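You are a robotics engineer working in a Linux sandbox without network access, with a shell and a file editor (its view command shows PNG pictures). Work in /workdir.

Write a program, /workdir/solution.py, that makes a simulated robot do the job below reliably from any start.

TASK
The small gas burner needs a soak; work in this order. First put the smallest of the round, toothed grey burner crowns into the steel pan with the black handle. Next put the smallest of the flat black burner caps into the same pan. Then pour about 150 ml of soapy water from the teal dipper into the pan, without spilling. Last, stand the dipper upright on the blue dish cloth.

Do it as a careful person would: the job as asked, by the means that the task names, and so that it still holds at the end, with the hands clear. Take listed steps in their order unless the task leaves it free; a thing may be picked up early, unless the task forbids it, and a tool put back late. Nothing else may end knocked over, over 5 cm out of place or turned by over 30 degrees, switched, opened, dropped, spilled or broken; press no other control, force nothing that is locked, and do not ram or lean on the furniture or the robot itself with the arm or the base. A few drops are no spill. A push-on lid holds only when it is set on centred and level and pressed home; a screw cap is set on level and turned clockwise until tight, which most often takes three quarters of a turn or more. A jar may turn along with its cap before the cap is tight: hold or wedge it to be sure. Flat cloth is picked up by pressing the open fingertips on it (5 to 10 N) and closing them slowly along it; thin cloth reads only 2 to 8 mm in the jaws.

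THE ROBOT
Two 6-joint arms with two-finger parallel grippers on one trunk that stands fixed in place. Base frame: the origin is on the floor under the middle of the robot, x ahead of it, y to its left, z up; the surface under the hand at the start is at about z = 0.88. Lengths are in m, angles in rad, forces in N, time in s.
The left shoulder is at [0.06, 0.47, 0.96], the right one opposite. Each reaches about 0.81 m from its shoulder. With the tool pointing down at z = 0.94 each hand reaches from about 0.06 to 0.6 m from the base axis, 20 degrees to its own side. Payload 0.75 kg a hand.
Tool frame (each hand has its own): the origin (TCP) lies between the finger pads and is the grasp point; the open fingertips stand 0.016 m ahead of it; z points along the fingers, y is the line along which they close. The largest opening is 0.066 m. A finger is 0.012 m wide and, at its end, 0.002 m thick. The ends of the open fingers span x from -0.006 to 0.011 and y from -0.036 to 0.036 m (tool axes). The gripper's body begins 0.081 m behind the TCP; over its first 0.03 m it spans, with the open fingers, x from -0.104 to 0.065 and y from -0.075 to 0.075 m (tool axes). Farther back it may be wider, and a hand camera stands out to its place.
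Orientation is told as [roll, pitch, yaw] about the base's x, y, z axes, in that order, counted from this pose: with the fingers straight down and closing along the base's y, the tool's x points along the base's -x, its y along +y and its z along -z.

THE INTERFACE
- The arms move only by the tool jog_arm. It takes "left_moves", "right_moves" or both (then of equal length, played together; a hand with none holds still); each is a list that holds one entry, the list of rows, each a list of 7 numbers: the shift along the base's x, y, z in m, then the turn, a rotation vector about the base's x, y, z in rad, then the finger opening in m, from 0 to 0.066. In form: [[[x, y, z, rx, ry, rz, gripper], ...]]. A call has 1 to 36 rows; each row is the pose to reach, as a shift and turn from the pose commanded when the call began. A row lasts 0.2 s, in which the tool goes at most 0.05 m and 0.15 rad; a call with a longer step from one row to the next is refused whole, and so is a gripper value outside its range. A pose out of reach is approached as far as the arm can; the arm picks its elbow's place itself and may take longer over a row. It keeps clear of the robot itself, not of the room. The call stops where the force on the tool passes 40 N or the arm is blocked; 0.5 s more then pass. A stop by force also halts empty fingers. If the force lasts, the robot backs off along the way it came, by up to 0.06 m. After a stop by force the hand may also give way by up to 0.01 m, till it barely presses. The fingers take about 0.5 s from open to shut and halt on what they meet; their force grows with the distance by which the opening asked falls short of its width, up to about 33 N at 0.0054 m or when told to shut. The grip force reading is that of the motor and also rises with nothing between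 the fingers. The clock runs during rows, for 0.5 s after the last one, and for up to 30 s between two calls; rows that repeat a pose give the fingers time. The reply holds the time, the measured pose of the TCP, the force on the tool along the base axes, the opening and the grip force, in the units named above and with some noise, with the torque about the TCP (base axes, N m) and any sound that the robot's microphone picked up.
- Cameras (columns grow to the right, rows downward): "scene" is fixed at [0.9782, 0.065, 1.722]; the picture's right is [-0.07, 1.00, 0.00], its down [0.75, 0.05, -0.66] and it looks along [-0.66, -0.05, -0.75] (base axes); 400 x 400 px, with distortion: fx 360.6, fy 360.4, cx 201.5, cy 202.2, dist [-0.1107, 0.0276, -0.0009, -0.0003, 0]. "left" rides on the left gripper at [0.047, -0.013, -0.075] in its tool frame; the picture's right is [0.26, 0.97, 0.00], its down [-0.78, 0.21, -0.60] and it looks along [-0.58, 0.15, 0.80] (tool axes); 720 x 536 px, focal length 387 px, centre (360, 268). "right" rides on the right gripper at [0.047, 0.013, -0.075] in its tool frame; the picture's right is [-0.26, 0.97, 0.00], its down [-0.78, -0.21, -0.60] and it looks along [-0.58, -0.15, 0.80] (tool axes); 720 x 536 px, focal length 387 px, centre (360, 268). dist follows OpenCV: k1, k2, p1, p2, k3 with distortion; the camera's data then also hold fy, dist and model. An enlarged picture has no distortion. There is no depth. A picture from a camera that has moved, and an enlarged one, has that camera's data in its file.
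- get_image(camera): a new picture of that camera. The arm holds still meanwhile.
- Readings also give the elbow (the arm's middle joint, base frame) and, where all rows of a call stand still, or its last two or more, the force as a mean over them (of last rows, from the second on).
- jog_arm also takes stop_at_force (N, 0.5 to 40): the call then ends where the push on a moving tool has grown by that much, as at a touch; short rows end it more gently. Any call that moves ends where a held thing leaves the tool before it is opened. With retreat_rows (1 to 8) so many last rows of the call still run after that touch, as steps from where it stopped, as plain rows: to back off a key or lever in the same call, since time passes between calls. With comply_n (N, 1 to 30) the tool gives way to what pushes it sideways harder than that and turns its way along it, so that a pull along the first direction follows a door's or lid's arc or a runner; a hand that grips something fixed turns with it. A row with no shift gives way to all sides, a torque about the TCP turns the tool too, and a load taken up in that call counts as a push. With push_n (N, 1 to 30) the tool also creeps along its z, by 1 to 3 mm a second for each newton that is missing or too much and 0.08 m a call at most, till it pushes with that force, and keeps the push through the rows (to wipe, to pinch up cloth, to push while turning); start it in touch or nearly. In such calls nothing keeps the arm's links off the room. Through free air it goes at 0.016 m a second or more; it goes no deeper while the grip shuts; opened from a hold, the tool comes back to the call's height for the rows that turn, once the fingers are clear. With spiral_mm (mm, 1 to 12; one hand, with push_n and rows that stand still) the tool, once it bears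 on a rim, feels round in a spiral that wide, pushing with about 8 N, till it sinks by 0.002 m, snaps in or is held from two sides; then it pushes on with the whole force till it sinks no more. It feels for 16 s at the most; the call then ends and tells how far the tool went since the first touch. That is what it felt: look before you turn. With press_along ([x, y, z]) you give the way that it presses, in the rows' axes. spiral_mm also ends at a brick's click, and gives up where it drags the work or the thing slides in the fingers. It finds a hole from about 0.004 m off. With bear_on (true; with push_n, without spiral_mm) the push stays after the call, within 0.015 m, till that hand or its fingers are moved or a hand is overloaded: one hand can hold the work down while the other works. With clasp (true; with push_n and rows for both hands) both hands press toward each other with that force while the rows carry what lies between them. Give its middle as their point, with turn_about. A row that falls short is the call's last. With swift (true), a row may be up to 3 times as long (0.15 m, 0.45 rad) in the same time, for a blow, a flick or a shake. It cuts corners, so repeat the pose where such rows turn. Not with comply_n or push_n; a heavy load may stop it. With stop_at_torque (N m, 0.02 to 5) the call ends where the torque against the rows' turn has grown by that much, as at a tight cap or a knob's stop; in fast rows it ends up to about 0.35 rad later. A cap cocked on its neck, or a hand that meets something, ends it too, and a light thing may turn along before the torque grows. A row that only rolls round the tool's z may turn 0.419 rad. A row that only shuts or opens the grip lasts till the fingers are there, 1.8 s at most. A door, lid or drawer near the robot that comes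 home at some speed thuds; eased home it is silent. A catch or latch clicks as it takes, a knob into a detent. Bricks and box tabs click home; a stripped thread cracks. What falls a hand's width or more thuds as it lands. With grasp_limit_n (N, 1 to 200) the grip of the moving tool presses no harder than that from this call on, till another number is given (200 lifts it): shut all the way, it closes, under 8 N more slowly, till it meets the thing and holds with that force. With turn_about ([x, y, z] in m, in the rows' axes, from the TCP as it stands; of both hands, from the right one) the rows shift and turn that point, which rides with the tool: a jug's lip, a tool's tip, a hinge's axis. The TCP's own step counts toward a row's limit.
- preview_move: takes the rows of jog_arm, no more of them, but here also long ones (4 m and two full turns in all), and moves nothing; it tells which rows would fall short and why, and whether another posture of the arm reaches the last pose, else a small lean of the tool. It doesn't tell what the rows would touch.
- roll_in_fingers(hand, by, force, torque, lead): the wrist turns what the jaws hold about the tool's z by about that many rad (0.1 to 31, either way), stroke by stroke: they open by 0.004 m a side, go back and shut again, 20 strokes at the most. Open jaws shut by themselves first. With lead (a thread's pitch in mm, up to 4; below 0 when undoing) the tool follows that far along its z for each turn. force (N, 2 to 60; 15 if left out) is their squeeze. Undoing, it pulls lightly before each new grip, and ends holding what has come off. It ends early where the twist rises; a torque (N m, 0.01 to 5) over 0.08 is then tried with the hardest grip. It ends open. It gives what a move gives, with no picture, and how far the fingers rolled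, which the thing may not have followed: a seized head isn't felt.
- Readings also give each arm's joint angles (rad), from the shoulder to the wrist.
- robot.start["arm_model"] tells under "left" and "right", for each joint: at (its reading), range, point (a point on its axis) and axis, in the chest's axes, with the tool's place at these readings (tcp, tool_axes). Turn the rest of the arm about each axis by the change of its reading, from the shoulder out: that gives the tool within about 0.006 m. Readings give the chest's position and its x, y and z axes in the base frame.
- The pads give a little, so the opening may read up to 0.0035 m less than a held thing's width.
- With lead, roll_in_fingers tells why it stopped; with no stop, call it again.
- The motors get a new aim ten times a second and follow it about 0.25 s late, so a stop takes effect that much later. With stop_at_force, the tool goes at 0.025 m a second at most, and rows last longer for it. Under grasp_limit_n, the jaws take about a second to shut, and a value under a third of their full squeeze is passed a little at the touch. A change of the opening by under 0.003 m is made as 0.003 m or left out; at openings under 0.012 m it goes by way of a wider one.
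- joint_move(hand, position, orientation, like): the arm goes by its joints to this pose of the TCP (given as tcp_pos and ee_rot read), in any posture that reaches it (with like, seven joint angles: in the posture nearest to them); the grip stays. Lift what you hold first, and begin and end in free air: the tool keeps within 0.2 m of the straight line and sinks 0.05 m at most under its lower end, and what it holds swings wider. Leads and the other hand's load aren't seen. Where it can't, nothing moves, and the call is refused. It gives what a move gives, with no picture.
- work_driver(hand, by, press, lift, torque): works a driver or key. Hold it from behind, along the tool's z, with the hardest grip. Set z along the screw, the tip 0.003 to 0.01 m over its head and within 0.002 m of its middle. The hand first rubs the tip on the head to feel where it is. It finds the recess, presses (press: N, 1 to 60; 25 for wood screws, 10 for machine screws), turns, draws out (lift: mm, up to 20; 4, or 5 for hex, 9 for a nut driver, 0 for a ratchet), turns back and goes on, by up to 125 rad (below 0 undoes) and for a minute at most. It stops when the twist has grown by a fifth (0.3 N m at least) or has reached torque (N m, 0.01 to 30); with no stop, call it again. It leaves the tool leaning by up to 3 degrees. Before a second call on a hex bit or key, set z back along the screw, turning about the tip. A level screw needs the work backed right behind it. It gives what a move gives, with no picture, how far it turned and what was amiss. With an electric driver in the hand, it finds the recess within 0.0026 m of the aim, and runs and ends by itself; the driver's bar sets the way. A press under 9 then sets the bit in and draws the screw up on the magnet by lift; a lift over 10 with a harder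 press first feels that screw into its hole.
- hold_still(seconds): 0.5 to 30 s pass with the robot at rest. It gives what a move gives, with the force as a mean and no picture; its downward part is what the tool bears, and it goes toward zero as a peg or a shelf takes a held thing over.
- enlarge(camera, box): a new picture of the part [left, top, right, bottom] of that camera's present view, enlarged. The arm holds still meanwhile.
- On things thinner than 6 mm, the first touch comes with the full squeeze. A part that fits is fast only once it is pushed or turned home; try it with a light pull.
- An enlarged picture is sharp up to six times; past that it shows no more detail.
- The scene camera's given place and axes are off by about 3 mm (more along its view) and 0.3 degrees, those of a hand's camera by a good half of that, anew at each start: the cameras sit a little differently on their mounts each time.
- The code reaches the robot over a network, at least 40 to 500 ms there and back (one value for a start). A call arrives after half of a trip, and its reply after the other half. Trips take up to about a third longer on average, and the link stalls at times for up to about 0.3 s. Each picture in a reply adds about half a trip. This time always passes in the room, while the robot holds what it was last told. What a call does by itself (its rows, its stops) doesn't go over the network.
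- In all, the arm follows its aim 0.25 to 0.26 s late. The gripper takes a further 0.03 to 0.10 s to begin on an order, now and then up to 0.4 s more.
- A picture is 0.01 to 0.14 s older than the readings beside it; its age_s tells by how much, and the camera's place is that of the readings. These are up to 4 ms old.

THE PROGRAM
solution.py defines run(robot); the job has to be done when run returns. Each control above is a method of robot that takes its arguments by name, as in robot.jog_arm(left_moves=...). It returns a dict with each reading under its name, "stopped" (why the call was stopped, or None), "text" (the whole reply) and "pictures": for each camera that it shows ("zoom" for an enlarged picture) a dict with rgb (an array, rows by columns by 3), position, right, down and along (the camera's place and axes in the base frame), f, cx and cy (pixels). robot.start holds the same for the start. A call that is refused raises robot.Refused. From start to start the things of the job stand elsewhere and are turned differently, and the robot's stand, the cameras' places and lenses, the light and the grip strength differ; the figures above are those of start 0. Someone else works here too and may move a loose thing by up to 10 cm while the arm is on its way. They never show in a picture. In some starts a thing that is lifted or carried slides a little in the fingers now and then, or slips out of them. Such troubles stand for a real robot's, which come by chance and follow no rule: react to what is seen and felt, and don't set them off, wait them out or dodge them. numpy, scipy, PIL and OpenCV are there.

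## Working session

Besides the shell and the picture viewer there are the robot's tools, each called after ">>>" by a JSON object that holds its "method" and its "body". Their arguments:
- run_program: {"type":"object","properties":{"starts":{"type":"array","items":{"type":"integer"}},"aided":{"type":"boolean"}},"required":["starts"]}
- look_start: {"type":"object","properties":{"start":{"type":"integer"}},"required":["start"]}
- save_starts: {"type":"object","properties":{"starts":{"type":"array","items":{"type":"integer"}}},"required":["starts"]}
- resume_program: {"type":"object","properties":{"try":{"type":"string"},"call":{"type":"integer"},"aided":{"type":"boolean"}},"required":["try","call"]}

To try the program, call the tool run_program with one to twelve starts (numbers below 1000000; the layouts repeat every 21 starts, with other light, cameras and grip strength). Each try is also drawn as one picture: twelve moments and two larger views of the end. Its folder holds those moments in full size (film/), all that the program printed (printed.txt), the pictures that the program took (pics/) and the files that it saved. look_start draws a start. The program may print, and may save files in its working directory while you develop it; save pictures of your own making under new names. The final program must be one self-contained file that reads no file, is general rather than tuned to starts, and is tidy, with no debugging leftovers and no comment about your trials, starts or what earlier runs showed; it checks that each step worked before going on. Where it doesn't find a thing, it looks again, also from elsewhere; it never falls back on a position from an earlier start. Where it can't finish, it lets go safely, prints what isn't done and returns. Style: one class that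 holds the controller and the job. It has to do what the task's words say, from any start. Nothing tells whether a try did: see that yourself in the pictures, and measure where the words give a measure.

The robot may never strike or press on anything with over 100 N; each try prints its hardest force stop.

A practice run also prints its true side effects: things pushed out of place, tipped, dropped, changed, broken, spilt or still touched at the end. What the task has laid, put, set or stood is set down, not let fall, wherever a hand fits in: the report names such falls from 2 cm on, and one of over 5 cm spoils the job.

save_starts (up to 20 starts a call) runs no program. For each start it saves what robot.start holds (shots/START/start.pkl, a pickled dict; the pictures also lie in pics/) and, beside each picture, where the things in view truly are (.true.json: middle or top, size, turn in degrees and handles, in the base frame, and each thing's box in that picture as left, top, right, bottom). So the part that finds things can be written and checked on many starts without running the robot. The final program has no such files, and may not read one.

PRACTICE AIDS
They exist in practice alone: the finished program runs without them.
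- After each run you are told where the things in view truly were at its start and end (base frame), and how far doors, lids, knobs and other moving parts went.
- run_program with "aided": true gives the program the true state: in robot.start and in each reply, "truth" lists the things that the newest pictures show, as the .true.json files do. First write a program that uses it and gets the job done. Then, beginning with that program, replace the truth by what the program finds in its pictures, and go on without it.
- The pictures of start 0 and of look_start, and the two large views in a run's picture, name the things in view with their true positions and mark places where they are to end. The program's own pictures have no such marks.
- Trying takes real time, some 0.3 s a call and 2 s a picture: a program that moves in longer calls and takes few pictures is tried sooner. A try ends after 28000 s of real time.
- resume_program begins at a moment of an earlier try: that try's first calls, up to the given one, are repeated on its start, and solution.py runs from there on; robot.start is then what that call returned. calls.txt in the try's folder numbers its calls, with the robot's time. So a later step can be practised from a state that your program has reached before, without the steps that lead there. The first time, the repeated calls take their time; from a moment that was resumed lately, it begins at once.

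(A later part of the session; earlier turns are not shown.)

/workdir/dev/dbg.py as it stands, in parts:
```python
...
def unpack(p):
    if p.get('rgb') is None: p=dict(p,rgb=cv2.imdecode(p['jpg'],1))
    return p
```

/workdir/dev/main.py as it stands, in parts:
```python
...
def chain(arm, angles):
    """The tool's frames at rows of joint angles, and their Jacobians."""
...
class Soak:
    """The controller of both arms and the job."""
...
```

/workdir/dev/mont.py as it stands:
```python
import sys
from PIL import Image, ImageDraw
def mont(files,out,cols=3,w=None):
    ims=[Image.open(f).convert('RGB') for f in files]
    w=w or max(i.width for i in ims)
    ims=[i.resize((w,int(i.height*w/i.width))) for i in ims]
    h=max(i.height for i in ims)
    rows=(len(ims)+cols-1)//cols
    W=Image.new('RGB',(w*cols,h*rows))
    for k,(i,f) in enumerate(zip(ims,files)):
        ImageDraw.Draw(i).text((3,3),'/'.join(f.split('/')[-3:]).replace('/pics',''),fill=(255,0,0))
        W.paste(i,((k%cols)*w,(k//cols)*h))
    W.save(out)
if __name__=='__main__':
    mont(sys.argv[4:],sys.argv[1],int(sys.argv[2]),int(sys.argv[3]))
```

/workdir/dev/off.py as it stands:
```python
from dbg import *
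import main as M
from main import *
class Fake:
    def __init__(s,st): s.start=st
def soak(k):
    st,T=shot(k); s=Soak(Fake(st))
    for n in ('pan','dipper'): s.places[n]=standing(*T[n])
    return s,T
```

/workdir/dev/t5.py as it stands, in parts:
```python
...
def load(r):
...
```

```bash
cd /workdir && grep -v 'fit ' runs/013_start12/trace.txt | sed 's/  */ /g' | cut -c1-215 | sed -n '1,75p'; echo; grep -v 'fit ' runs/013_start20/trace.txt | sed 's/  */ /g' | cut -c1-215 | sed -n '12,34p'; echo;  grep -E 'poured|standing|gauge' runs/013_start6/trace.txt
```

```text
[1-1 t2 c0.0] travel(left, <[0.26 0.47 1.13] y180 l0.0>) -> True miss [0.5 0.4 0.5] [0.1 0.2 0.1] F [11.0, 1.0, 11.2] m 0.27
[2-2 t6 c0.0] travel(right, <[ 0.26 -0.47 1.13] y180 l0.0>) -> True miss [-0.3 -1.9 1.2] [ 0.3 -0.2 -0.3] F [9.7, 1.7, 8.3] m 0.28
[4-4 t6 c0.1] look_for(dipper, [0.401 0.131 0.962], 0.02) -> True err [-1.4 -3. -0. ] yaw 109.4
scene shift [0.0042 0.006 0.0068]
[6-6 t6 c0.1] look_for(dipper, [0.3988 0.1272 0.88 ], 0.03) -> True err [-1.2 -2.7 -0. ] yaw 109.3
[8-8 t6 c0.1] look_for(pan, [ 0.642 -0.494 0.951], 0.02) -> False 
[9-9 t6 c0.1] look_for(pan, [ 0.42 -0.09 0.951], 0.02) -> True err [-2.3 -3.4 -0. ] yaw -149.1
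[10-10 t6 c0.1] look_for(dipper, [0.3989 0.1275 0.88 ], 0.02) -> True err [-1.2 -2.7 -0. ] yaw 109.3
before standing 69 [56.3999 57.9282 58.9317 61.0051 62.0968] 651.8787820366204
[12-12 t13 c0.0] travel(left, <[0.3282 0.1989 1.1661] y135 l11.5>) -> True miss [ 1.2 -1.2 -3.6] [ 0.1 0.3 -0. ] F [-10.1, 12.2, -11.7] m 0.40
[13-13 t13 c0.1] sight(left, dipper) -> True err [-1.5 -2.7 -0.3] yaw 109.2 dq [ 0.1 0.1 -0.1 -2.5 1.5 -0.1] T [ 5.6 -7.8 1.7] m [-0.2 -0. -0.2]
[14-14 t19 c0.0] travel(left, <[0.3169 0.162 1.1115] y-160 l22.9>) -> True miss [-1.8 -1. -1.7] [ 1.1 0. -0. ] F [9.8, -12.0, 8.6] m 0.85
[15-15 t19 c0.1] sight(left, dipper) -> True err [-1.2 -3. -0.2] yaw 109.4 dq [ 0.1 0.1 -0.1 -2.6 1.5 -0.1] T [ 4.6 -7.3 1.9] m [-0.4 0.1 -0.3]
[16-17 t29 c0.0] travel(left, <[0.4002 0.1842 1.1488] y72 l5.7>) -> True miss [0.1 0.3 0.2] [-0.3 0.8 -0.2] F [-17.5, 12.9, -16.7] m 0.26
[18-18 t29 c0.1] sight(left, dipper) -> True err [-0.9 -1.3 0.4] yaw 109.9 dq [ 0.2 0.1 -0.1 -3. 1.6 0.3] T [ 2.8 -10. 1.6] m [-1.4 0.4 -0.2]
 [19-19 t31 c0.0] grip(left, 0.066) -> None gap 0.066 F [-10.6, 8.2, -10.3] z 1.1494
 [20-20 t31 c0.1] look_for(dipper, [0.3993 0.1288 0.8804], 0.03) -> True err [-1.3 -2.7 -0. ] yaw 109.3
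 [21-21 t36 c0.0] travel(left, <[0.3466 0.2765 1.0498] y109 l28.6>) -> True miss [-2.1 1.8 -2.9] [ 0.5 -0.2 -0.4] F [3.2, -1.9, 7.4] m 1.00
 [22-22 t37 c0.0] move(left, <[0.3466 0.2765 1.0498] y109 l28.6>, 0.5, 0.003) -> True miss [-0.1 0.6 1.5] [ 0. -0.4 -0.1] F [-12.3, 2.7, -7.9] m 1.00
 [23-23 t37 c0.1] sight(left, dipper) -> True err [-1.1 -1.9 0.4] yaw 110.1 dq [ 0.2 -0. 0. -3. 1.5 0.1] T [ 2.7 -9.7 1.2] m [-1.3 0.3 -0.2]
 [24-24 t40 c0.0] move(left, <[0.3522 0.2563 1.0107] y110 l28.6>, 0.5, 0.003) -> True miss [-1.4 -0. 1. ] [-0.2 -0.2 -0. ] F [1.4, 1.5, 6.4] m 0.95
 [25-25 t40 c0.1] sight(left, dipper) -> True err [-1.5 -1.6 0.3] yaw 110.1 dq [ 0.2 -0.1 0.1 -3. 1.5 0.1] T [ 2.9 -10. 0.7] m [-1.2 0.3 -0.2]
 [26-26 t43 c0.0] move(left, <[0.3584 0.2386 0.9755] y110 l28.6>, 0.4, 0.002) -> True miss [0.9 0.1 0.3] [-0.2 0.1 0.1] F [1.9, 0.2, 8.0] m 0.91
 [27-27 t43 c0.1] look_for(dipper, [0.3987 0.1286 0.8803], 0.12) -> True err [-1.3 -2.7 -0. ] yaw 108.4
 [28-28 t46 c0.0] move(left, <[0.3658 0.2183 0.936 ] y110 l28.6>, 0.4, 0.002) -> True miss [-0.6 -0.1 -1.6] [ 0.3 -0. -0.3] F [1.5, 0.7, 6.5] m 0.89
 [29-29 t46 c0.1] look_for(dipper, [0.3987 0.1286 0.8803], 0.12) -> True err [-1.4 -2.7 -0. ] yaw 107.1
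 [30-30 t49 c0.0] grip(left, 0) -> None gap 0.0179 F [-4.2, 0.8, 5.2] z 0.9340
 [31-31 t49 c0.1] watch_dipper() -> view D <[0.3972 0.1259 0.8796] y107 l0.6> tiltxy [-0.4 0.5] true tilt 0 yaw 111.0 foot [0.879, 0.971] low 0.8790 dH [ 8.8 0.9 -0.3] gap 0.0179
 [32-33 t55 c0.0] move(left, <[0.365 0.2175 0.962 ] y110 l28.5>, 0.15, 0.006) -> True miss [ 1.1 -0.1 0.7] [-0.3 0. 0.3] F [2.9, -2.7, -15.0] m 0.94
 [34-34 t55 c0.1] watch_dipper() -> view D <[0.3999 0.1271 0.9093] y107 l1.0> tiltxy [-0.7 0.7] true tilt 0 yaw 112.0 foot [0.907, 1.0] low 0.9084 dH [9.1 2.1 0.6] gap 0.0179
[19-34 t55 c0.7] take_dipper() -> True 
[35-35 t55 c0.1] look_for(pan, [ 0.4186 -0.0918 0.88 ], 0.03) -> True err [-2.1 -3.4 0. ] yaw -149.4
[36-35 t55 c0.0] plan_pour() -> 0.8727 
 >> 37 stopped in row 22 (left hand): the force on the tool passed its limit at 40 N (the readings are from after the stop); the commanded pose is now the measured one ['stops so far: 1, the hardest at 40 N', 'stopp
 [36-37 t66 c0.0] bring([..], 0.6) -> False D <[ 0.3532 -0.1622 0.9766] y140 l1.9> tiltxy [ 1.9 -0. ] true tilt 2 yaw 144.0 foot [0.974, 1.074] low 0.9748 dH [10.6 4.6 1.1] gap 0.0179
[36-37 t66 c0.2] carry(<[ 0.3597 -0.1623 0.995 ] y140 l0.0>) -> None D <[ 0.3532 -0.1622 0.9766] y140 l1.9> tiltxy [ 1.9 -0. ] true tilt 2 yaw 144.0 foot [0.974, 1.074] low 0.9748 dH [10.6 4.6 1.1] gap 0.0179
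 >> 38 None ['stops so far: 1, the hardest at 40 N']
 [39-39 t68 c0.1] watch_dipper() -> view D <[ 0.3493 -0.1594 0.9784] y140 l1.8> tiltxy [1.8 0. ] true tilt 2 yaw 144.0 foot [0.973, 1.073] low 0.9767 dH [6.1 6.9 3.6] gap 0.0179
[38-39 t68 c0.1] gauge() -> 646.1 
[40-40 t68 c0.1] look_for(pan, [ 0.4189 -0.0918 0.88 ], 0.12) -> True err [-2.1 -3.5 0. ] yaw -149.6
 >> 41 stopped in row 4 (left hand): the force on the tool passed its limit at 40 N (the readings are from after the stop); the commanded pose is now the measured one ['stops so far: 2, the hardest at 40 N', 'stoppe
 [41-41 t70 c0.0] bring([..], 0.5) -> False D <[ 0.3511 -0.1578 0.9796] y140 l2.2> tiltxy [2.2 0.1] true tilt 2 yaw 144.0 foot [0.974, 1.076] low 0.9775 dH [7.4 7.1 3.7] gap 0.0179
 [42-42 t70 c0.1] watch_dipper() -> view D <[ 0.3498 -0.1579 0.9796] y140 l2.3> tiltxy [2.3 0. ] true tilt 2 yaw 144.0 foot [0.973, 1.075] low 0.9774 dH [6.2 7.1 3.9] gap 0.0179
 >> 43 stopped in row 7 (left hand): the force on the tool passed its limit at 40 N (the readings are from after the stop); the commanded pose is now the measured one ['stops so far: 3, the hardest at 40 N', 'stoppe
 [43-43 t73 c0.0] move(left, <[ 0.2997 -0.0938 1.0282] y151 l31.5>, 0.3, 0.003) -> False miss [-19. -11.2 -13.2] [14.1 -7.4 -0.5] F [-8.8, 32.2, -13.6] m 0.36
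 >> 44 None ['stops so far: 3, the hardest at 40 N']
 >> 45 None ['stops so far: 3, the hardest at 40 N']
 [44-45 t88 c0.0] bring([..], 0.12) -> True D <[ 0.3675 -0.1541 0.9698] y142 l25.9> tiltxy [ 1.5 25.8] true tilt 22 yaw 145.0 foot [0.927, 1.087] low 0.9454 dH [4.4 7.4 0.2] gap 0.0179
 [46-46 t88 c0.1] watch_dipper() -> view D <[ 0.37 -0.1523 0.9656] y143 l22.6> tiltxy [ 2.2 22.4] true tilt 22 yaw 145.0 foot [0.927, 1.087] low 0.9442 dH [ 2.6 3.3 -0.6] gap 0.0179
 >> 47 None ['stops so far: 3, the hardest at 40 N']
 [48-48 t91 c0.1] watch_dipper() -> view D <[ 0.3698 -0.1519 0.965 ] y143 l22.5> tiltxy [ 2.4 22.4] true tilt 22 yaw 145.0 foot [0.927, 1.087] low 0.9437 dH [ 2. 1.9 -0.5] gap 0.0177
 >> 49 None ['stops so far: 3, the hardest at 40 N']
 [50-50 t94 c0.1] watch_dipper() -> view D <[ 0.37 -0.1513 0.9651] y143 l22.5> tiltxy [ 2.4 22.4] true tilt 22 yaw 145.0 foot [0.927, 1.087] low 0.9437 dH [ 2.3 2.8 -0.6] gap 0.0177
 >> 51 None ['stops so far: 3, the hardest at 40 N']
 >> 52 None ['stops so far: 3, the hardest at 40 N']
 [52-52 t100 c0.0] bring([..], 0.5) -> True D <[ 0.361 -0.1591 0.985 ] y140 l17.6> tiltxy [-0.1 17.6] true tilt 17 yaw 142.0 foot [0.958, 1.095] low 0.9680 dH [ 2.7 3.1 -1.2] gap 0.0177
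 >> 53 None ['stops so far: 3, the hardest at 40 N']
 >> 54 stopped in row 13 (left hand): the force on the tool passed its limit at 40 N (the readings are from after the stop); the commanded pose is now the measured one ['stops so far: 4, the hardest at 40 N', 'stopp
 [54-54 t106 c0.0] bring([..], 0.5) -> False D <[ 0.3547 -0.1641 0.9869] y139 l1.3> tiltxy [1.2 0.4] true tilt 1 yaw 141.0 foot [0.984, 1.083] low 0.9856 dH [4. 3.3 0.7] gap 0.0179
[41-54 t106 c0.3] tip(0.8727, 0.4538) -> None 
 >> 55 None ['stops so far: 4, the hardest at 40 N']
 [56-56 t108 c0.1] watch_dipper() -> view D <[ 0.3547 -0.1627 0.9882] y138 l1.6> tiltxy [ 1.6 -0.4] true tilt 2 yaw 141.0 foot [0.983, 1.082] low 0.9866 dH [4.1 4. 3.9] gap 0.0179
[55-56 t108 c0.1] gauge() -> 642.3 
poured 3.7443232102676802
[57-57 t108 c0.1] look_for(pan, [ 0.4188 -0.092 0.88 ], 0.12) -> True err [-3. -3.1 0. ] yaw -149.3
 >> 58 stopped in row 6 (left hand): the force on the tool passed its limit at 40 N (the readings are from after the stop); the commanded pose is now the measured one ['stops so far: 5, the hardest at 40 N', 'stoppe
 [58-58 t110 c0.0] bring([..], 0.5) -> False D <[ 0.3566 -0.1619 0.9674] y140 l2.8> tiltxy [2.5 1.1] true tilt 2 yaw 143.0 foot [0.96, 1.064] low 0.9647 dH [2.5 3.9 4.3] gap 0.0179
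 [59-59 t110 c0.1] watch_dipper() -> view D <[ 0.3569 -0.1618 0.9668] y139 l2.7> tiltxy [2.5 1. ] true tilt 2 yaw 143.0 foot [0.96, 1.064] low 0.9642 dH [5.5 6.2 3.6] gap 0.0179
 >> 60 stopped in row 6 (left hand): the force on the tool passed its limit at 40 N (the readings are from after the stop); the commanded pose is now the measured one ['stops so far: 6, the hardest at 40 N', 'stoppe
 [60-60 t113 c0.0] move(left, <[ 0.2991 -0.0951 1.0286] y153 l33.6>, 0.3, 0.003) -> False miss [ -9.3 -13.2 -14.9] [13. -7.5 -1.1] F [-2.8, 12.5, -7.3] m 0.43
 >> 61 None ['stops so far: 6, the hardest at 40 N']
 >> 62 None ['stops so far: 6, the hardest at 40 N']
 >> 63 None ['stops so far: 6, the hardest at 40 N']
 [61-63 t130 c0.1] bring([..], 0.12) -> True D <[ 0.3663 -0.1561 0.9765] y141 l29.0> tiltxy [ 1.4 29. ] true tilt 27 yaw 144.0 foot [0.926, 1.097] low 0.9493 dH [3.5 5.5 1.3] gap 0.0177
 [64-64 t130 c0.1] watch_dipper() -> view D <[ 0.3673 -0.1549 0.9735] y142 l27.9> tiltxy [ 2.2 27.8] true tilt 27 yaw 144.0 foot [0.926, 1.097] low 0.9474 dH [2.3 3.3 1. ] gap 0.0177

[14-14 t21 c0.1] sight(left, dipper) -> True err [ 1.2 -4.6 0. ] yaw 14.9 dq [ 0.4 -0.1 -0.1 0.2 -2.6 -0.1] T [-5.9 -5.1 -0.2] m [ 0. 0.2 -0. ]
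[15-16 t32 c0.0] travel(left, <[0.426 0.2832 1.149 ] y84 l5.7>) -> True miss [-0.8 -1.2 0.2] [-0.7 0.5 0. ] F [-15.5, 6.1, -13.2] m 0.24
[17-17 t32 c0.1] sight(left, dipper) -> True err [ 0.8 -4.2 0.5] yaw -91.7 dq [ 0.4 0. -0.1 0.2 -2.7 -0.2] T [-6.7 -4.3 -0.2] m [-0.1 0. 0. ]
 [18-18 t34 c0.0] grip(left, 0.066) -> None gap 0.0661 F [-13.7, 4.7, -9.9] z 1.1483
 [19-19 t34 c0.1] look_for(dipper, [0.4369 0.2276 0.8805], 0.03) -> True err [ 0.2 -4.6 -0. ] yaw -92.8
 [20-21 t48 c0.0] travel(left, <[0.4253 0.1196 1.0649] y-101 l6.1>) -> True miss [-1.2 -0.6 -1.3] [ 1. 0.5 -0.2] F [-19.4, 20.2, -11.8] m 0.06
 [22-23 t51 c0.0] move(left, <[0.4253 0.1196 1.0649] y-101 l6.1>, 0.5, 0.003) -> True miss [ 0.1 -0.1 2.1] [-0.4 0.1 0. ] F [6.0, -7.0, -1.1] m 0.09
 [24-24 t51 c0.1] sight(left, dipper) -> True err [ 0.8 -4.7 0.5] yaw -92.2 dq [ 0.3 0.3 -0.3 0.5 -2.9 -0.5] T [-8.1 -1.6 -0.2] m [-0.4 0. 0.1]
 [25-26 t56 c0.0] move(left, <[0.4277 0.1112 1.0185] y-100 l14.4>, 0.5, 0.003) -> True miss [ 0.1 -0.6 -0.6] [ 0.2 -0.3 0.1] F [-13.4, 15.1, -6.2] m 0.07
 [27-27 t56 c0.1] sight(left, dipper) -> True err [ 1.6 -5.2 0.6] yaw -92.2 dq [ 0.3 0.5 -0.4 0.6 -2.9 -0.8] T [-8.4 -1. 0.2] m [-0.3 0.2 0. ]
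 [28-28 t59 c0.0] move(left, <[0.4324 0.1158 0.9785] y-95 l20.1>, 0.4, 0.002) -> True miss [-0.6 -0.3 1.1] [-0.4 0.1 -0.2] F [-10.2, 12.8, -2.4] m 0.06
 [29-29 t59 c0.1] look_for(dipper, [0.4376 0.2267 0.8806], 0.12) -> True err [ 0.2 -4.7 -0. ] yaw -92.6
 [30-31 t64 c0.0] move(left, <[0.4339 0.1311 0.9362] y-92 l28.6>, 0.4, 0.002) -> True miss [-0.6 0.9 -1.1] [0.3 0.2 0.2] F [-19.1, 21.6, -5.7] m 0.07
 [32-32 t64 c0.1] look_for(dipper, [0.4376 0.2267 0.8806], 0.12) -> True err [ 0.2 -4.9 -0. ] yaw -92.8
 [33-33 t67 c0.0] grip(left, 0) -> None gap 0.0188 F [-10.7, 14.6, 0.8] z 0.9352
 [34-34 t67 c0.1] watch_dipper() -> view D <[0.4356 0.2257 0.8789] y-92 l0.7> tiltxy [ 0.6 -0.5] true tilt 0 yaw -92.0 foot [0.88, 0.971] low 0.8782 dH [ 1.4 -5.4 0.2] gap 0.0188
 [35-37 t77 c0.0] move(left, <[0.4333 0.132 0.9632] y-92 l29.0>, 0.15, 0.006) -> True miss [11.6 -8.9 0.2] [-3. -3.2 -1.4] F [18.6, -23.0, -4.2] m 0.00
 [38-38 t77 c0.1] watch_dipper() -> view D <[0.4509 0.2113 0.8982] y-93 l6.3> tiltxy [5.8 2.4] true tilt 6 yaw -94.0 foot [0.888, 1.012] low 0.8921 dH [ 1.7 -5.4 0.3] gap 0.0188
[18-38 t77 c0.8] take_dipper() -> True 
[39-39 t77 c0.2] look_for(pan, [ 0.4064 -0.0897 0.88 ], 0.03) -> False err [-0.8 -8.4 0. ] yaw 4.0
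[41-41 t77 c0.1] look_for(pan, [ 0.694 -0.17 0.951], 0.02) -> True err [284.6 -87. -0. ] yaw 144.0
[42-41 t77 c0.0] plan_pour() -> 1.396 
Traceback (most recent call last):

before standing 69 [55.9973 57.5344 58.2393 59.9988 61.5905] 642.6637190401921
[37-38 t72 c0.1] gauge() -> 631.6 
[53-54 t103 c0.1] gauge() -> 608.5 
poured 23.086028220727712
[69-70 t135 c0.1] gauge() -> 538.1 
poured 93.47686328958764
[86-87 t171 c0.0] gauge() -> 461.7 
poured 169.86141116989393
[89-88 t171 c0.0] plan_standing([0.6205 0.213  0.88  ]) -> <[0.6205 0.213  0.88  ] y150 l0.0> 
[91-92 t185 c0.0] gauge() -> 448.7 
after standing 47 [41.0844 42.4439 44.1202 45.2661 46.3045] 459.64060352240944
```

View /workdir/runs/013_start12/film.png

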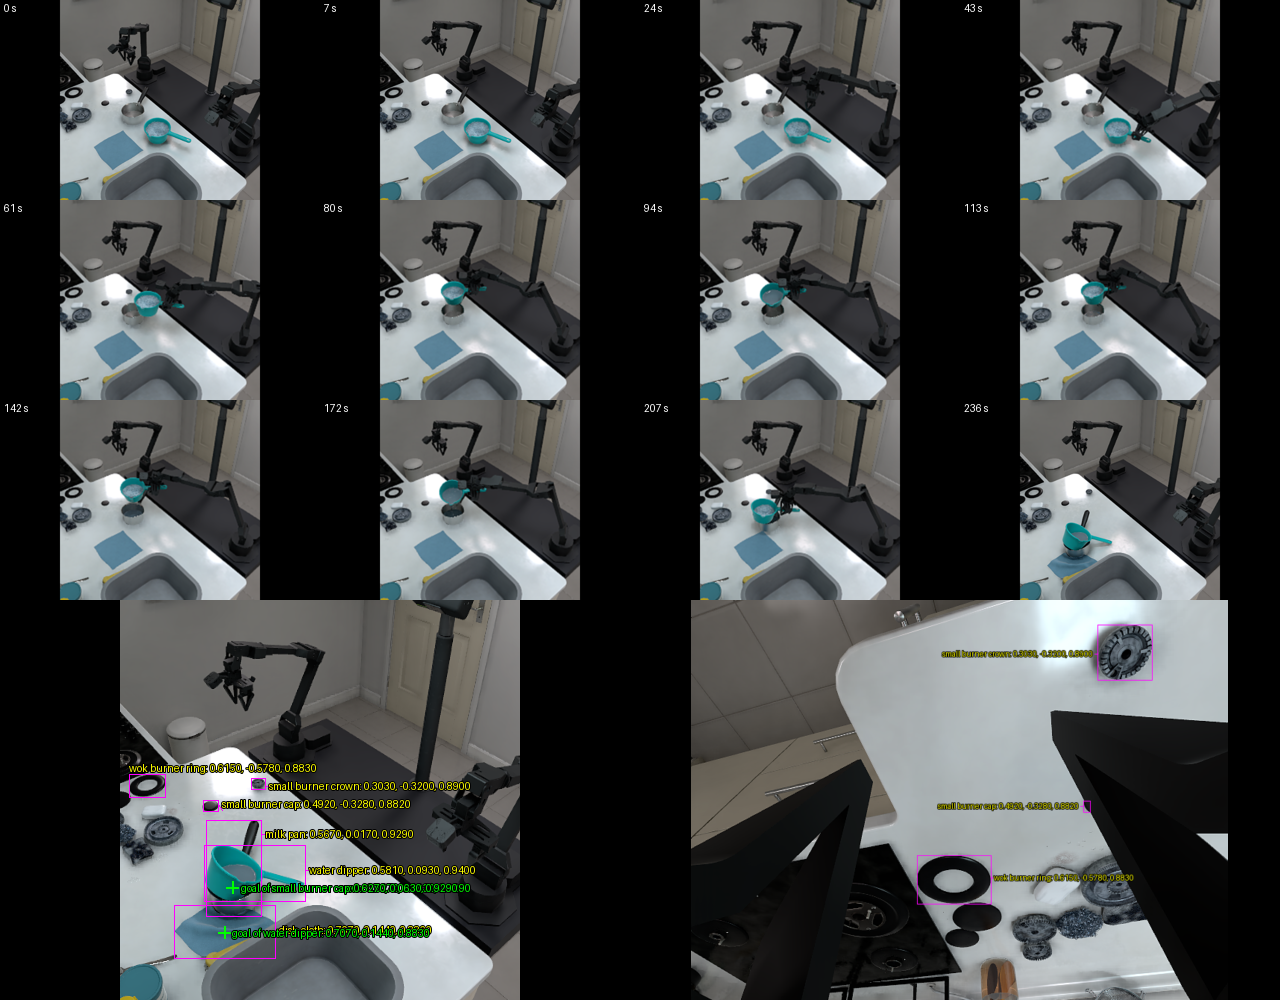

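```bash
cd /workdir && cat > dev/t8.py <<'EOF'
from off import *
import sys
np.set_printoptions(precision=2,suppress=True,linewidth=220)
for r in sys.argv[1:]:
    L=pickle.load(open(f'/workdir/runs/{r}/log.pkl','rb')); J=pickle.load(open(f'/workdir/runs/{r}/jogs.pkl','rb'))
    st=L[0][2]; st=dict(st,pictures={k:unpack(p) for k,p in st['pictures'].items()}); s=Soak(Fake(st))
    print(r)
    for i,name,hold,q0,a0,s0,path,q1,a1,s1 in J:
        if hold!='dipper': continue
        o=L[i][2]; Jm=chain(s.left,q1[None])[1][0]*np.array([1,1,1,5,5,5])[:,None]
        tau=Jm.T@np.r_[o['left_force'],o['left_torque']]
        print(i,'S' if o['stopped'] else ' ','q',q1[[1,2,4]],'dq',((path[-1]-q0)*1000).round().astype(int),'miss',((q1-path[-1])*1000).round().astype(int),'lag',((a1-q1)*1000).round().astype(int),'F',np.round(o['left_force']).astype(int),'tau',tau[[0,1,2,4]].round(1))
EOF
cd dev; python3 t8.py 013_start12 013_start6 | cut -c1-220; python3 - <<'EOF'
import pickle
L=pickle.load(open('/workdir/runs/013_start12/log.pkl','rb'))
print(L[37][2]['text'])
EOF
```

```text
013_start12
32   q [-0.04  2.08  0.78] dq [  0 -45 -53 -47  87  65] miss [  4  24   7 -18   4  11] lag [  3 -40 -25  -1  -1   8] F [  1  -1 -18] tau [-0.2  7.   5.8  0.6]
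33   q [-0.07  2.07  0.77] dq [ -4 -24  -7  18  -4 -11] miss [-3  1 -2  5  0 -1] lag [  2 -41 -23  -1  -9   5] F [  3  -3 -15] tau [0.2 6.4 4.6 0.6]
36   q [-0.01  1.69  0.94] dq [ 399   70 -388 -409  171  857] miss [  6 -14   4 -10  -3   9] lag [  0  -2 -27   4  -5   0] F [ -9  14 -12] tau [-0.4  4.5  8.8  4.6]
37 S q [0.71 0.65 1.4 ] dq [  378   715 -1071  -330   463   730] miss [ 1  6 30 20 -9  1] lag [0 0 0 0 0 0] F [  4 -15   4] tau [ 0.7 -0.4 -2.4 -2.3]
41 S q [0.71 0.63 1.41] dq [-127 -200  393  273 -380  -41] miss [ 121  205 -410 -266  395   32] lag [0 0 0 0 0 0] F [  4 -12   4] tau [ 0.  -0.5 -2.  -1.8]
43 S q [0.7  0.72 1.34] dq [-123 -204  410  266 -397  -32] miss [ 111  190 -323 -233  327   48] lag [0 0 0 0 0 0] F [ -9  32 -14] tau [-1.7  6.2  9.4  6.9]
44   q [0.59 0.94 1.11] dq [ -86 -146  250  180 -253  -37] miss [ 15  36 -30 -14  20   0] lag [-15 -36  30  14 -20   0] F [  8 -29   6] tau [ 2.1 -1.5 -6.6 -5.3]
45   q [0.46 1.17 0.9 ] dq [-107 -143  219  258 -204 -106] miss [-3 16  9 -9 -4 31] lag [-12 -53  20  23 -16 -31] F [ 15 -28   0] tau [-1.4  2.7 -4.8 -4.4]
52   q [0.47 1.1  0.96] dq [  46   20  -73 -101   59    1] miss [ -4 -11  -3  10   9  -8] lag [ -1 -10   3   8 -15 -20] F [-11  26 -14] tau [ 0.1  6.4 10.5  6.2]
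54 S q [0.67 0.69 1.33] dq [ 125  199 -416 -316  372   77] miss [ -4   3   9  27  -2 -24] lag [0 0 0 0 0 0] F [ 2 -8  2] tau [ 0.2  0.4 -0.8 -0.9]
58 S q [0.67 0.75 1.28] dq [-117 -189  416  286 -395  -41] miss [ 110  189 -355 -272  343   86] lag [0 0 0 0 0 0] F [-11  32 -17] tau [-0.6  8.4 11.2  7.7]
60 S q [0.67 0.79 1.24] dq [-103 -183  339  258 -330  -52] miss [  92  179 -302 -234  288   54] lag [0 0 0 0 0 0] F [-3 12 -7] tau [-1.   3.4  4.2  2.5]
61   q [0.59 0.95 1.09] dq [ -55 -106  179  138 -170  -32] miss [ 10  28 -22 -14  18   4] lag [-10 -28  22  14 -18  -4] F [ 2 -9 -1] tau [ 0.7  1.1 -1.1 -1.6]
62   q [0.48 1.14 0.92] dq [ -68 -121  181  171 -170  -57] miss [ 0 14  9 -2 -4 12] lag [-10 -41  13  16 -15 -16] F [ 13 -28   1] tau [-0.3  1.7 -5.4 -4.6]
63   q [0.43 1.24 0.82] dq [ -70  -67  101  226  -91 -144] miss [ 0 13  4 -6 -2 25] lag [-10 -54   8  22 -13 -41] F [ 15 -28  -1] tau [-1.   3.9 -4.3 -3.9]
70   q [0.46 1.11 0.94] dq [  80   54 -127 -242  108   95] miss [ -3 -19  -7  12  10 -18] lag [  0  -2  -2   3 -12 -17] F [-11  25 -14] tau [ 0.2  6.2 10.2  6. ]
72 S q [0.66 0.72 1.3 ] dq [ 124  197 -398 -327  364  102] miss [  0   0  14  21  -2 -13] lag [0 0 0 0 0 0] F [  4 -13   5] tau [ 0.5 -0.9 -2.6 -2. ]
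76 S q [0.66 0.78 1.25] dq [-121 -179  397  298 -379  -72] miss [ 104  177 -338 -277  330   93] lag [0 0 0 0 0 0] F [-10  32 -16] tau [-1.6  7.9 10.9  7.4]
78   q [0.52 1.09 0.94] dq [ -97 -171  320  254 -314  -46] miss [ 11  30 -16 -18  -1  13] lag [-11 -30  16  18   1 -13] F [ 10 -26   6] tau [ 0.4 -1.5 -6.9 -4.8]
79   q [0.5  1.11 0.93] dq [-11 -30  16  18   1 -13] miss [-1 14  5  5 -6  2] lag [-10 -44  10  14   7 -16] F [ 12 -29   0] tau [-0.3  2.  -5.3 -4.9]
80   q [0.5  1.1  0.95] dq [  1 -14  -5  -5   6  -2] miss [-3 12 -6 -6 15  9] lag [ -7 -57   2  14  -1 -25] F [  1  -4 -15] tau [0.2 9.3 5.6 1.2]
81   q [0.43 1.19 0.85] dq [-47 -56  89 162 -92 -95] miss [  4  -6   9  -3 -11  13] lag [-11 -50   7  24   2 -38] F [ 15 -28   0] tau [-1.4  3.4 -4.4 -4.1]
82   q [0.4  1.27 0.79] dq [ -67  -34   85  224  -61 -153] miss [ 0 -1 -5 -4  0  8] lag [-12 -50  12  27   3 -46] F [ 15 -25  -1] tau [-1.8  3.9 -3.6 -3.5]
89   q [0.46 1.11 0.93] dq [ 114   86 -165 -365  140  200] miss [ -5 -20   1  11   7 -21] lag [ -2   3  -5  10   6 -20] F [-11  25 -13] tau [0.3 5.5 9.6 5.7]
91   q [0.67 0.69 1.3 ] dq [ 125  201 -410 -323  369  101] miss [ -2   3  -7  15   3 -22] lag [ 1 -2  4 -5  2  2] F [-10  33 -16] tau [-1.4  6.8  9.9  7.4]
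95 S q [0.66 0.76 1.28] dq [-363 -179  310  101 -163 -224] miss [ 333  175 -240  -92  135  205] lag [0 0 0 0 0 0] F [ -8  22 -12] tau [-0.5  6.   7.8  5.1]
99   q [0.52 1.16 0.99] dq [-288 -157  401   66 -292 -148] miss [ 15   9  -3   0  -1 -13] lag [-17 -11   7   0   0  13] F [  8 -17   3] tau [ 2.6 -0.9 -4.6 -3.3]
100   q [0.56 1.17 0.86] dq [-312   62   15  110 -117 -210] miss [  2 -19   1  13  -5 -10] lag [-19  35  -9 -13   5  23] F [-19   9  -1] tau [2.9 0.1 4.4 3.1]
101   q [0.57 1.17 0.86] dq [ -2  19  -1 -13   5  10] miss [  2 -12   1  -3  -5  -8] lag [-20  47 -10 -15  18  35] F [-1 -6  9] tau [ 3.3 -5.8 -4.5 -1.6]
102   q [0.58 1.18 0.87] dq [-2 12 -1  3  5  8] miss [ 0  2  5  4 -2 -8] lag [-20  45 -16 -13  19  43] F [-13   4   2] tau [ 3.1 -2.   1.2  1.2]
104   q [0.59 1.21 0.83] dq [  0   9  24  -4 -38   9] miss [-2 -4  9 -5  0 -6] lag [-18  49 -11 -14  12  49] F [ 1 -6 10] tau [ 3.1 -5.9 -4.8 -1.7]
106   q [0.61 1.22 0.8 ] dq [  2  14  11   5 -30   6] miss [-2  6 -3 -7  2 10] lag [-12  43  -8  -2   9  39] F [ 3 -5  9] tau [ 1.4 -5.3 -4.5 -1.6]
013_start6
32   q [0.37 1.48 1.77] dq [  0 -29 -52   2  80  12] miss [ 0 14 -4 -2 -3  2] lag [ -1 -43   1  18 -19   1] F [  0   0 -14] tau [-0.1  4.2  1.7 -2.4]
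35   q [0.26 1.35 1.82] dq [ -71 -128 -112  340   27  751] miss [ -6  11 -10  -1  15   6] lag [  5 -54  26  19 -42  -5] F [21 -6 -1] tau [-2.1  2.3 -3.7 -4. ]
36   q [0.07 1.61 1.22] dq [ 256 -179  240   17 -604  896] miss [-12  -6  13  16   5 -18] lag [ 17 -48  13  -3 -47  13] F [ 18 -10   0] tau [-2.3  2.6 -3.4 -3.3]
40   q [0.25 1.46 1.38] dq [ -78  187 -153  184  170    4] miss [ 3 -9  2 -8 -7 12] lag [  8 -13  -4  11 -32  -1] F [-16   8 -12] tau [2.6 3.8 7.2 3.3]
42   q [0.26 1.45 1.38] dq [  0   9  -1  -1   6 -10] miss [ 0 -1 -1  1 -3  5] lag [  8 -12  -3  10 -29 -10] F [-15   7 -11] tau [2.5 3.6 6.7 3.1]
43   q [0.38 1.29 1.55] dq [ -27  120 -173   38  176  100] miss [  1  -1   5   1 -10   1] lag [  8 -11  -8  10 -19  -6] F [-18   9 -12] tau [2.7 3.9 7.  3.5]
50   q [0.28 1.45 1.41] dq [  31 -115  162  -62 -149  -94] miss [-1 12  2  1  5 -6] lag [ 13 -51   9   3 -34  -6] F [ 20 -11  -3] tau [-2.9  3.2 -3.4 -4. ]
52   q [0.04 1.66 1.14] dq [  67 -230  222  -75 -281  -99] miss [ -5  -2  -9   5  16 -16] lag [ 17 -48  16  -2 -50  10] F [17 -9  0] tau [-2.4  2.3 -3.2 -3. ]
56   q [0.24 1.48 1.36] dq [ -71  209 -191  109  227  102] miss [  7 -10   4  -6 -12  15] lag [  7  -9  -4  10 -28  -2] F [-16   9 -11] tau [2.  3.5 7.  3.2]
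58   q [0.26 1.46 1.38] dq [ -2  15 -13  -5  25 -10] miss [-2  4  1  1  0  1] lag [  8 -13  -5   3 -28  -7] F [-16   9 -12] tau [2.2 3.7 7.3 3.3]
59   q [0.41 1.23 1.6 ] dq [ -33  158 -236   53  229  145] miss [  4  -4   5   1 -11   5] lag [  4  -9 -10   8 -17  -8] F [-18  10 -11] tau [2.7 3.1 6.5 3.6]
66   q [0.28 1.44 1.41] dq [  39 -154  219  -89 -202 -132] miss [-1 15 -8 -3 16 -4] lag [ 11 -53  17   3 -42  -8] F [ 19 -10  -2] tau [-2.8  2.7 -3.3 -3.7]
68   q [0.03 1.67 1.13] dq [  68 -234  233  -72 -291 -100] miss [ -3  -7   1   2   5 -13] lag [ 14 -44  13   1 -45   5] F [17 -8 -1] tau [-2.6  2.5 -3.1 -3. ]
72   q [0.24 1.48 1.35] dq [ -76  214 -199  119  239   90] miss [  1  -9   5  -1 -10  13] lag [  6  -7  -8   9 -25  -3] F [-16   7 -10] tau [2.7 3.  6.6 3.2]
74   q [0.25 1.47 1.38] dq [  1  15 -13 -12  22  -4] miss [-1  2 -3 -1  2  0] lag [  8  -9  -5   4 -28  -8] F [-14   8  -9] tau [1.9 2.8 6.1 3. ]
75   q [0.35 1.33 1.51] dq [ -21   95 -140   30  141   88] miss [ 1  1  0  1 -5  3] lag [  5 -10  -5   9 -22  -7] F [-18   9 -11] tau [2.7 3.2 6.7 3.5]
76   q [0.46 1.18 1.66] dq [ -21  107 -155   41  147   96] miss [ 0  1  4  4 -4  2] lag [  5 -10  -9   5 -18 -10] F [-12   6  -7] tau [2.  2.1 4.1 2.3]
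83   q [0.28 1.43 1.42] dq [  51 -197  274 -110 -256 -165] miss [ -2  14 -12  -2  15  -5] lag [ 12 -53  21  -1 -44  -8] F [ 18 -11  -1] tau [-2.3  2.3 -3.7 -3.7]
85   q [0.03 1.67 1.13] dq [  67 -233  231  -73 -287  -96] miss [ -4  -8  -1   2   6 -11] lag [ 15 -43  16  -3 -45   6] F [16 -9  1] tau [-2.2  1.9 -3.5 -3. ]
89   q [-0.02  1.75  0.81] dq [-159  -41   73 -186 -319  519] miss [ -3 -13   6  25   0 -28] lag [ 12  -4  -6 -28 -45  38] F [-14   6  -8] tau [1.2 2.9 6.9 3.9]
90   q [0.21 1.68 0.54] dq [   4  238  -80 -520 -245  817] miss [  4  -8  13  26 -24 -20] lag [ 12   4  -5 -53 -21  58] F [2 0 4] tau [-0.3 -1.  -1.1  0.1]
94   q [0.25 1.73 0.47] dq [ -2  47  34 -34 -57  62] miss [  2  -3   8   4 -11  -6] lag [ 10   7 -15 -57  -7  64] F [0 0 4] tau [ 0.1 -1.2 -0.7  0.4]
96   q [0.28 1.74 0.45] dq [ -1  23  13 -13 -30  16] miss [ 1  2 -3 -6  2  9] lag [  9   5 -12 -50  -9  55] F [ 2 -2  4] tau [ 0.6 -1.  -1.4 -0.1]
98   q [0.29 1.76 0.41] dq [  4  16  19 -25 -35  34] miss [ -4  -6   1  14  -5 -19] lag [ 16  12 -13 -64  -4  74] F [ 2 -1  6] tau [-0.1 -2.3 -2.3 -0.4]
time_s: 65.9
left_tcp_pos: [0.2701, -0.1029, 1.0329]
left_ee_rot: [-0.049, -0.449, -0.651]
left_force: [4.1, -15.2, 4.0]
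left_torque: [0.8, 0.52, 0.09]
left_finger_gap: 0.0179
left_grip_force: 32.4
left_joint angles: [1.292, 0.709, 0.0, 0.648, -0.223, 1.395, 0.623]
left_elbow: [0.1261, 0.2388, 1.1492]
right_tcp_pos: [0.2575, -0.472, 1.1318]
right_ee_rot: [0.007, -0.013, -0.005]
right_force: [2.6, -0.3, 5.6]
right_torque: [-0.03, 0.34, -0.01]
right_finger_gap: 0.066
right_grip_force: 0.1
right_joint angles: [-0.017, -0.508, 0.0, 1.808, 0.007, 1.831, -0.01]
right_elbow: [-0.034, -0.4681, 1.251]
left joints allow a turn about the tool's z of: [3.665, -2.443]
chest position: [0.0001, 0.0, 0.96]
chest axes: [[1.0, 0.0, -0.0001], [0.0, 1.0, 0.0], [0.0001, 0.0, 1.0]]
stops so far: 1, the hardest at 40 N
stopped in row 22 (left hand): the force on the tool passed its limit at 40 N (the readings are from after the stop); the commanded pose is now the measured one
```

```bash
cd /workdir/runs; ls 013_start6/pics/*zoom.png | xargs -n1 basename | tr '\n' ' '; python3 ../dev/mont.py /tmp/m.png 4 380 $(ls 013_start6/pics/*zoom.png | sed -n '13p;16,19p;22,25p;28,31p;37,39p'); grep -E 'watch' 013_start6/trace.txt | sed 's/  */ /g' | cut -c1-170
```

```text
006_zoom.png 007_zoom.png 008_zoom.png 010_zoom.png 011_zoom.png 012_zoom.png 024_zoom.png 034_zoom.png 036_zoom.png 039_zoom.png 041_zoom.png 042_zoom.png 048_zoom.png 049_zoom.png 052_zoom.png 056_zoom.png 058_zoom.png 061_zoom.png 069_zoom.png 070_zoom.png 073_zoom.png 077_zoom.png 079_zoom.png 081_zoom.png 089_zoom.png 090_zoom.png 092_zoom.png 098_zoom.png 100_zoom.png 102_zoom.png 110_zoom.png 116_zoom.png 117_zoom.png 119_zoom.png 121_zoom.png 128_zoom.png 129_zoom.png 130_zoom.png  [31-31 t53 c0.0] watch_dipper() -> view D <[0.2735 0.3194 0.8786] y-12 l0.8> tiltxy [-0.5 0.6] true tilt 0 yaw -11.0 foot [0.88, 0.971] low 0.8779 dH [-10.9 -0.5 -2.5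] g
 [33-33 t57 c0.1] watch_dipper() -> view D <[0.2798 0.3182 0.8958] y-11 l3.2> tiltxy [2.7 1.8] true tilt 4 yaw -10.0 foot [0.891, 1.003] low 0.8927 dH [-10.2 -1.1 -4. ] g
 [38-38 t72 c0.1] watch_dipper() -> view D <[0.3399 0.0756 0.9809] y80 l7.3> tiltxy [6.4 3.5] true tilt 7 yaw 81.0 foot [0.97, 1.098] low 0.9738 dH [-7.2 1. -0.7] gap 0.0
 [41-41 t76 c0.1] watch_dipper() -> view D <[0.3452 0.0572 0.9814] y81 l16.9> tiltxy [-0.2 16.9] true tilt 16 yaw 81.0 foot [0.957, 1.09] low 0.9652 dH [-7.4 1.8 -0.5] ga
 [44-44 t84 c0.1] watch_dipper() -> view D <[0.3496 0.0535 0.9867] y81 l25.6> tiltxy [-1.2 25.5] true tilt 25 yaw 80.0 foot [0.947, 1.099] low 0.9626 dH [-7. 0.7 -0. ] ga
 [46-46 t86 c0.1] watch_dipper() -> view D <[0.3499 0.0533 0.9871] y81 l25.6> tiltxy [-1.1 25.5] true tilt 25 yaw 80.0 foot [0.948, 1.1] low 0.9630 dH [-7.8 0.5 -0.6] gap
 [48-48 t89 c0.1] watch_dipper() -> view D <[0.3502 0.053 0.9876] y81 l25.6> tiltxy [-1.3 25.6] true tilt 25 yaw 80.0 foot [0.948, 1.1] low 0.9634 dH [-7.4 0.4 -0.6] gap 
 [54-54 t103 c0.1] watch_dipper() -> view D <[0.3383 0.0637 0.9919] y79 l2.5> tiltxy [2.5 0.4] true tilt 2 yaw 79.0 foot [0.99, 1.092] low 0.9894 dH [-6.3 1.4 0.6] gap 0.
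 [57-57 t107 c0.1] watch_dipper() -> view D <[0.3465 0.0546 0.9817] y81 l16.5> tiltxy [-0.5 16.4] true tilt 16 yaw 81.0 foot [0.956, 1.09] low 0.9659 dH [-6.9 1.1 0.2] ga
 [60-60 t116 c0.1] watch_dipper() -> view D <[0.3502 0.051 0.9917] y81 l28.6> tiltxy [-1.5 28.6] true tilt 28 yaw 81.0 foot [0.948, 1.105] low 0.9650 dH [-7.1 1.2 -0.8] g
 [62-62 t118 c0.1] watch_dipper() -> view D <[0.3507 0.0504 0.9926] y81 l28.6> tiltxy [-1.8 28.6] true tilt 28 yaw 81.0 foot [0.948, 1.106] low 0.9658 dH [-6.3 1. -0.8] g
 [64-64 t121 c0.0] watch_dipper() -> view D <[0.351 0.0503 0.9928] y81 l28.6> tiltxy [-1.8 28.6] true tilt 28 yaw 81.0 foot [0.948, 1.106] low 0.9660 dH [-7.3 1. -0.6] ga
 [70-70 t135 c0.1] watch_dipper() -> view D <[0.3387 0.0646 0.9901] y79 l2.9> tiltxy [2.9 0.1] true tilt 3 yaw 80.0 foot [0.987, 1.092] low 0.9873 dH [-6.5 1. -0.3] gap 0
 [73-73 t139 c0.1] watch_dipper() -> view D <[0.3465 0.0551 0.9829] y81 l16.6> tiltxy [-0.9 16.5] true tilt 16 yaw 81.0 foot [0.956, 1.091] low 0.9669 dH [-6.5 1.1 0.4] g
 [77-77 t151 c0.1] watch_dipper() -> view D <[0.3518 0.0518 0.9935] y81 l31.9> tiltxy [-2. 31.8] true tilt 32 yaw 81.0 foot [0.945, 1.108] low 0.9640 dH [-7.4 0.8 -1.5] g
 [79-79 t154 c0.1] watch_dipper() -> view D <[0.3522 0.0514 0.994 ] y81 l31.9> tiltxy [-2.2 31.8] true tilt 32 yaw 81.0 foot [0.945, 1.108] low 0.9645 dH [-7. 0.7 -1.4] g
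 [81-81 t156 c0.0] watch_dipper() -> view D <[0.3524 0.0515 0.9939] y81 l31.8> tiltxy [-2. 31.7] true tilt 32 yaw 81.0 foot [0.945, 1.108] low 0.9644 dH [-7.2 0.7 -1.2] g
 [87-87 t171 c0.0] watch_dipper() -> view D <[0.3391 0.0649 0.9909] y79 l2.9> tiltxy [2.9 0.4] true tilt 2 yaw 80.0 foot [0.988, 1.092] low 0.9881 dH [-6.1 1.2 0.6] gap 0
 [92-92 t185 c0.0] watch_dipper() -> view D <[0.6184 0.2074 0.9339] y148 l1.4> tiltxy [-1.2 -0.6] true tilt 2 yaw 150.0 foot [0.929, 1.029] low 0.9325 dH [-6.3 4.7 -0.1] 
 [93-93 t185 c0.0] watch_dipper() -> view D <[0.6184 0.2075 0.9337] y148 l1.4> tiltxy [-1.2 -0.7] true tilt 2 yaw 150.0 foot [0.929, 1.029] low 0.9324 dH [-6.2 4.9 -0.2] 
 [95-95 t188 c0.0] watch_dipper() -> view D <[0.6192 0.2115 0.9005] y150 l0.3> tiltxy [-0.3 -0. ] true tilt 1 yaw 151.0 foot [0.899, 0.995] low 0.9001 dH [-6.7 4.9 -0.3] 
 [97-97 t190 c0.0] watch_dipper() -> view D <[0.6206 0.2131 0.8865] y150 l0.1> tiltxy [ 0.1 -0.1] true tilt 1 yaw 151.0 foot [0.886, 0.981] low 0.8864 dH [-5.8 6.3 -0.3] 
```

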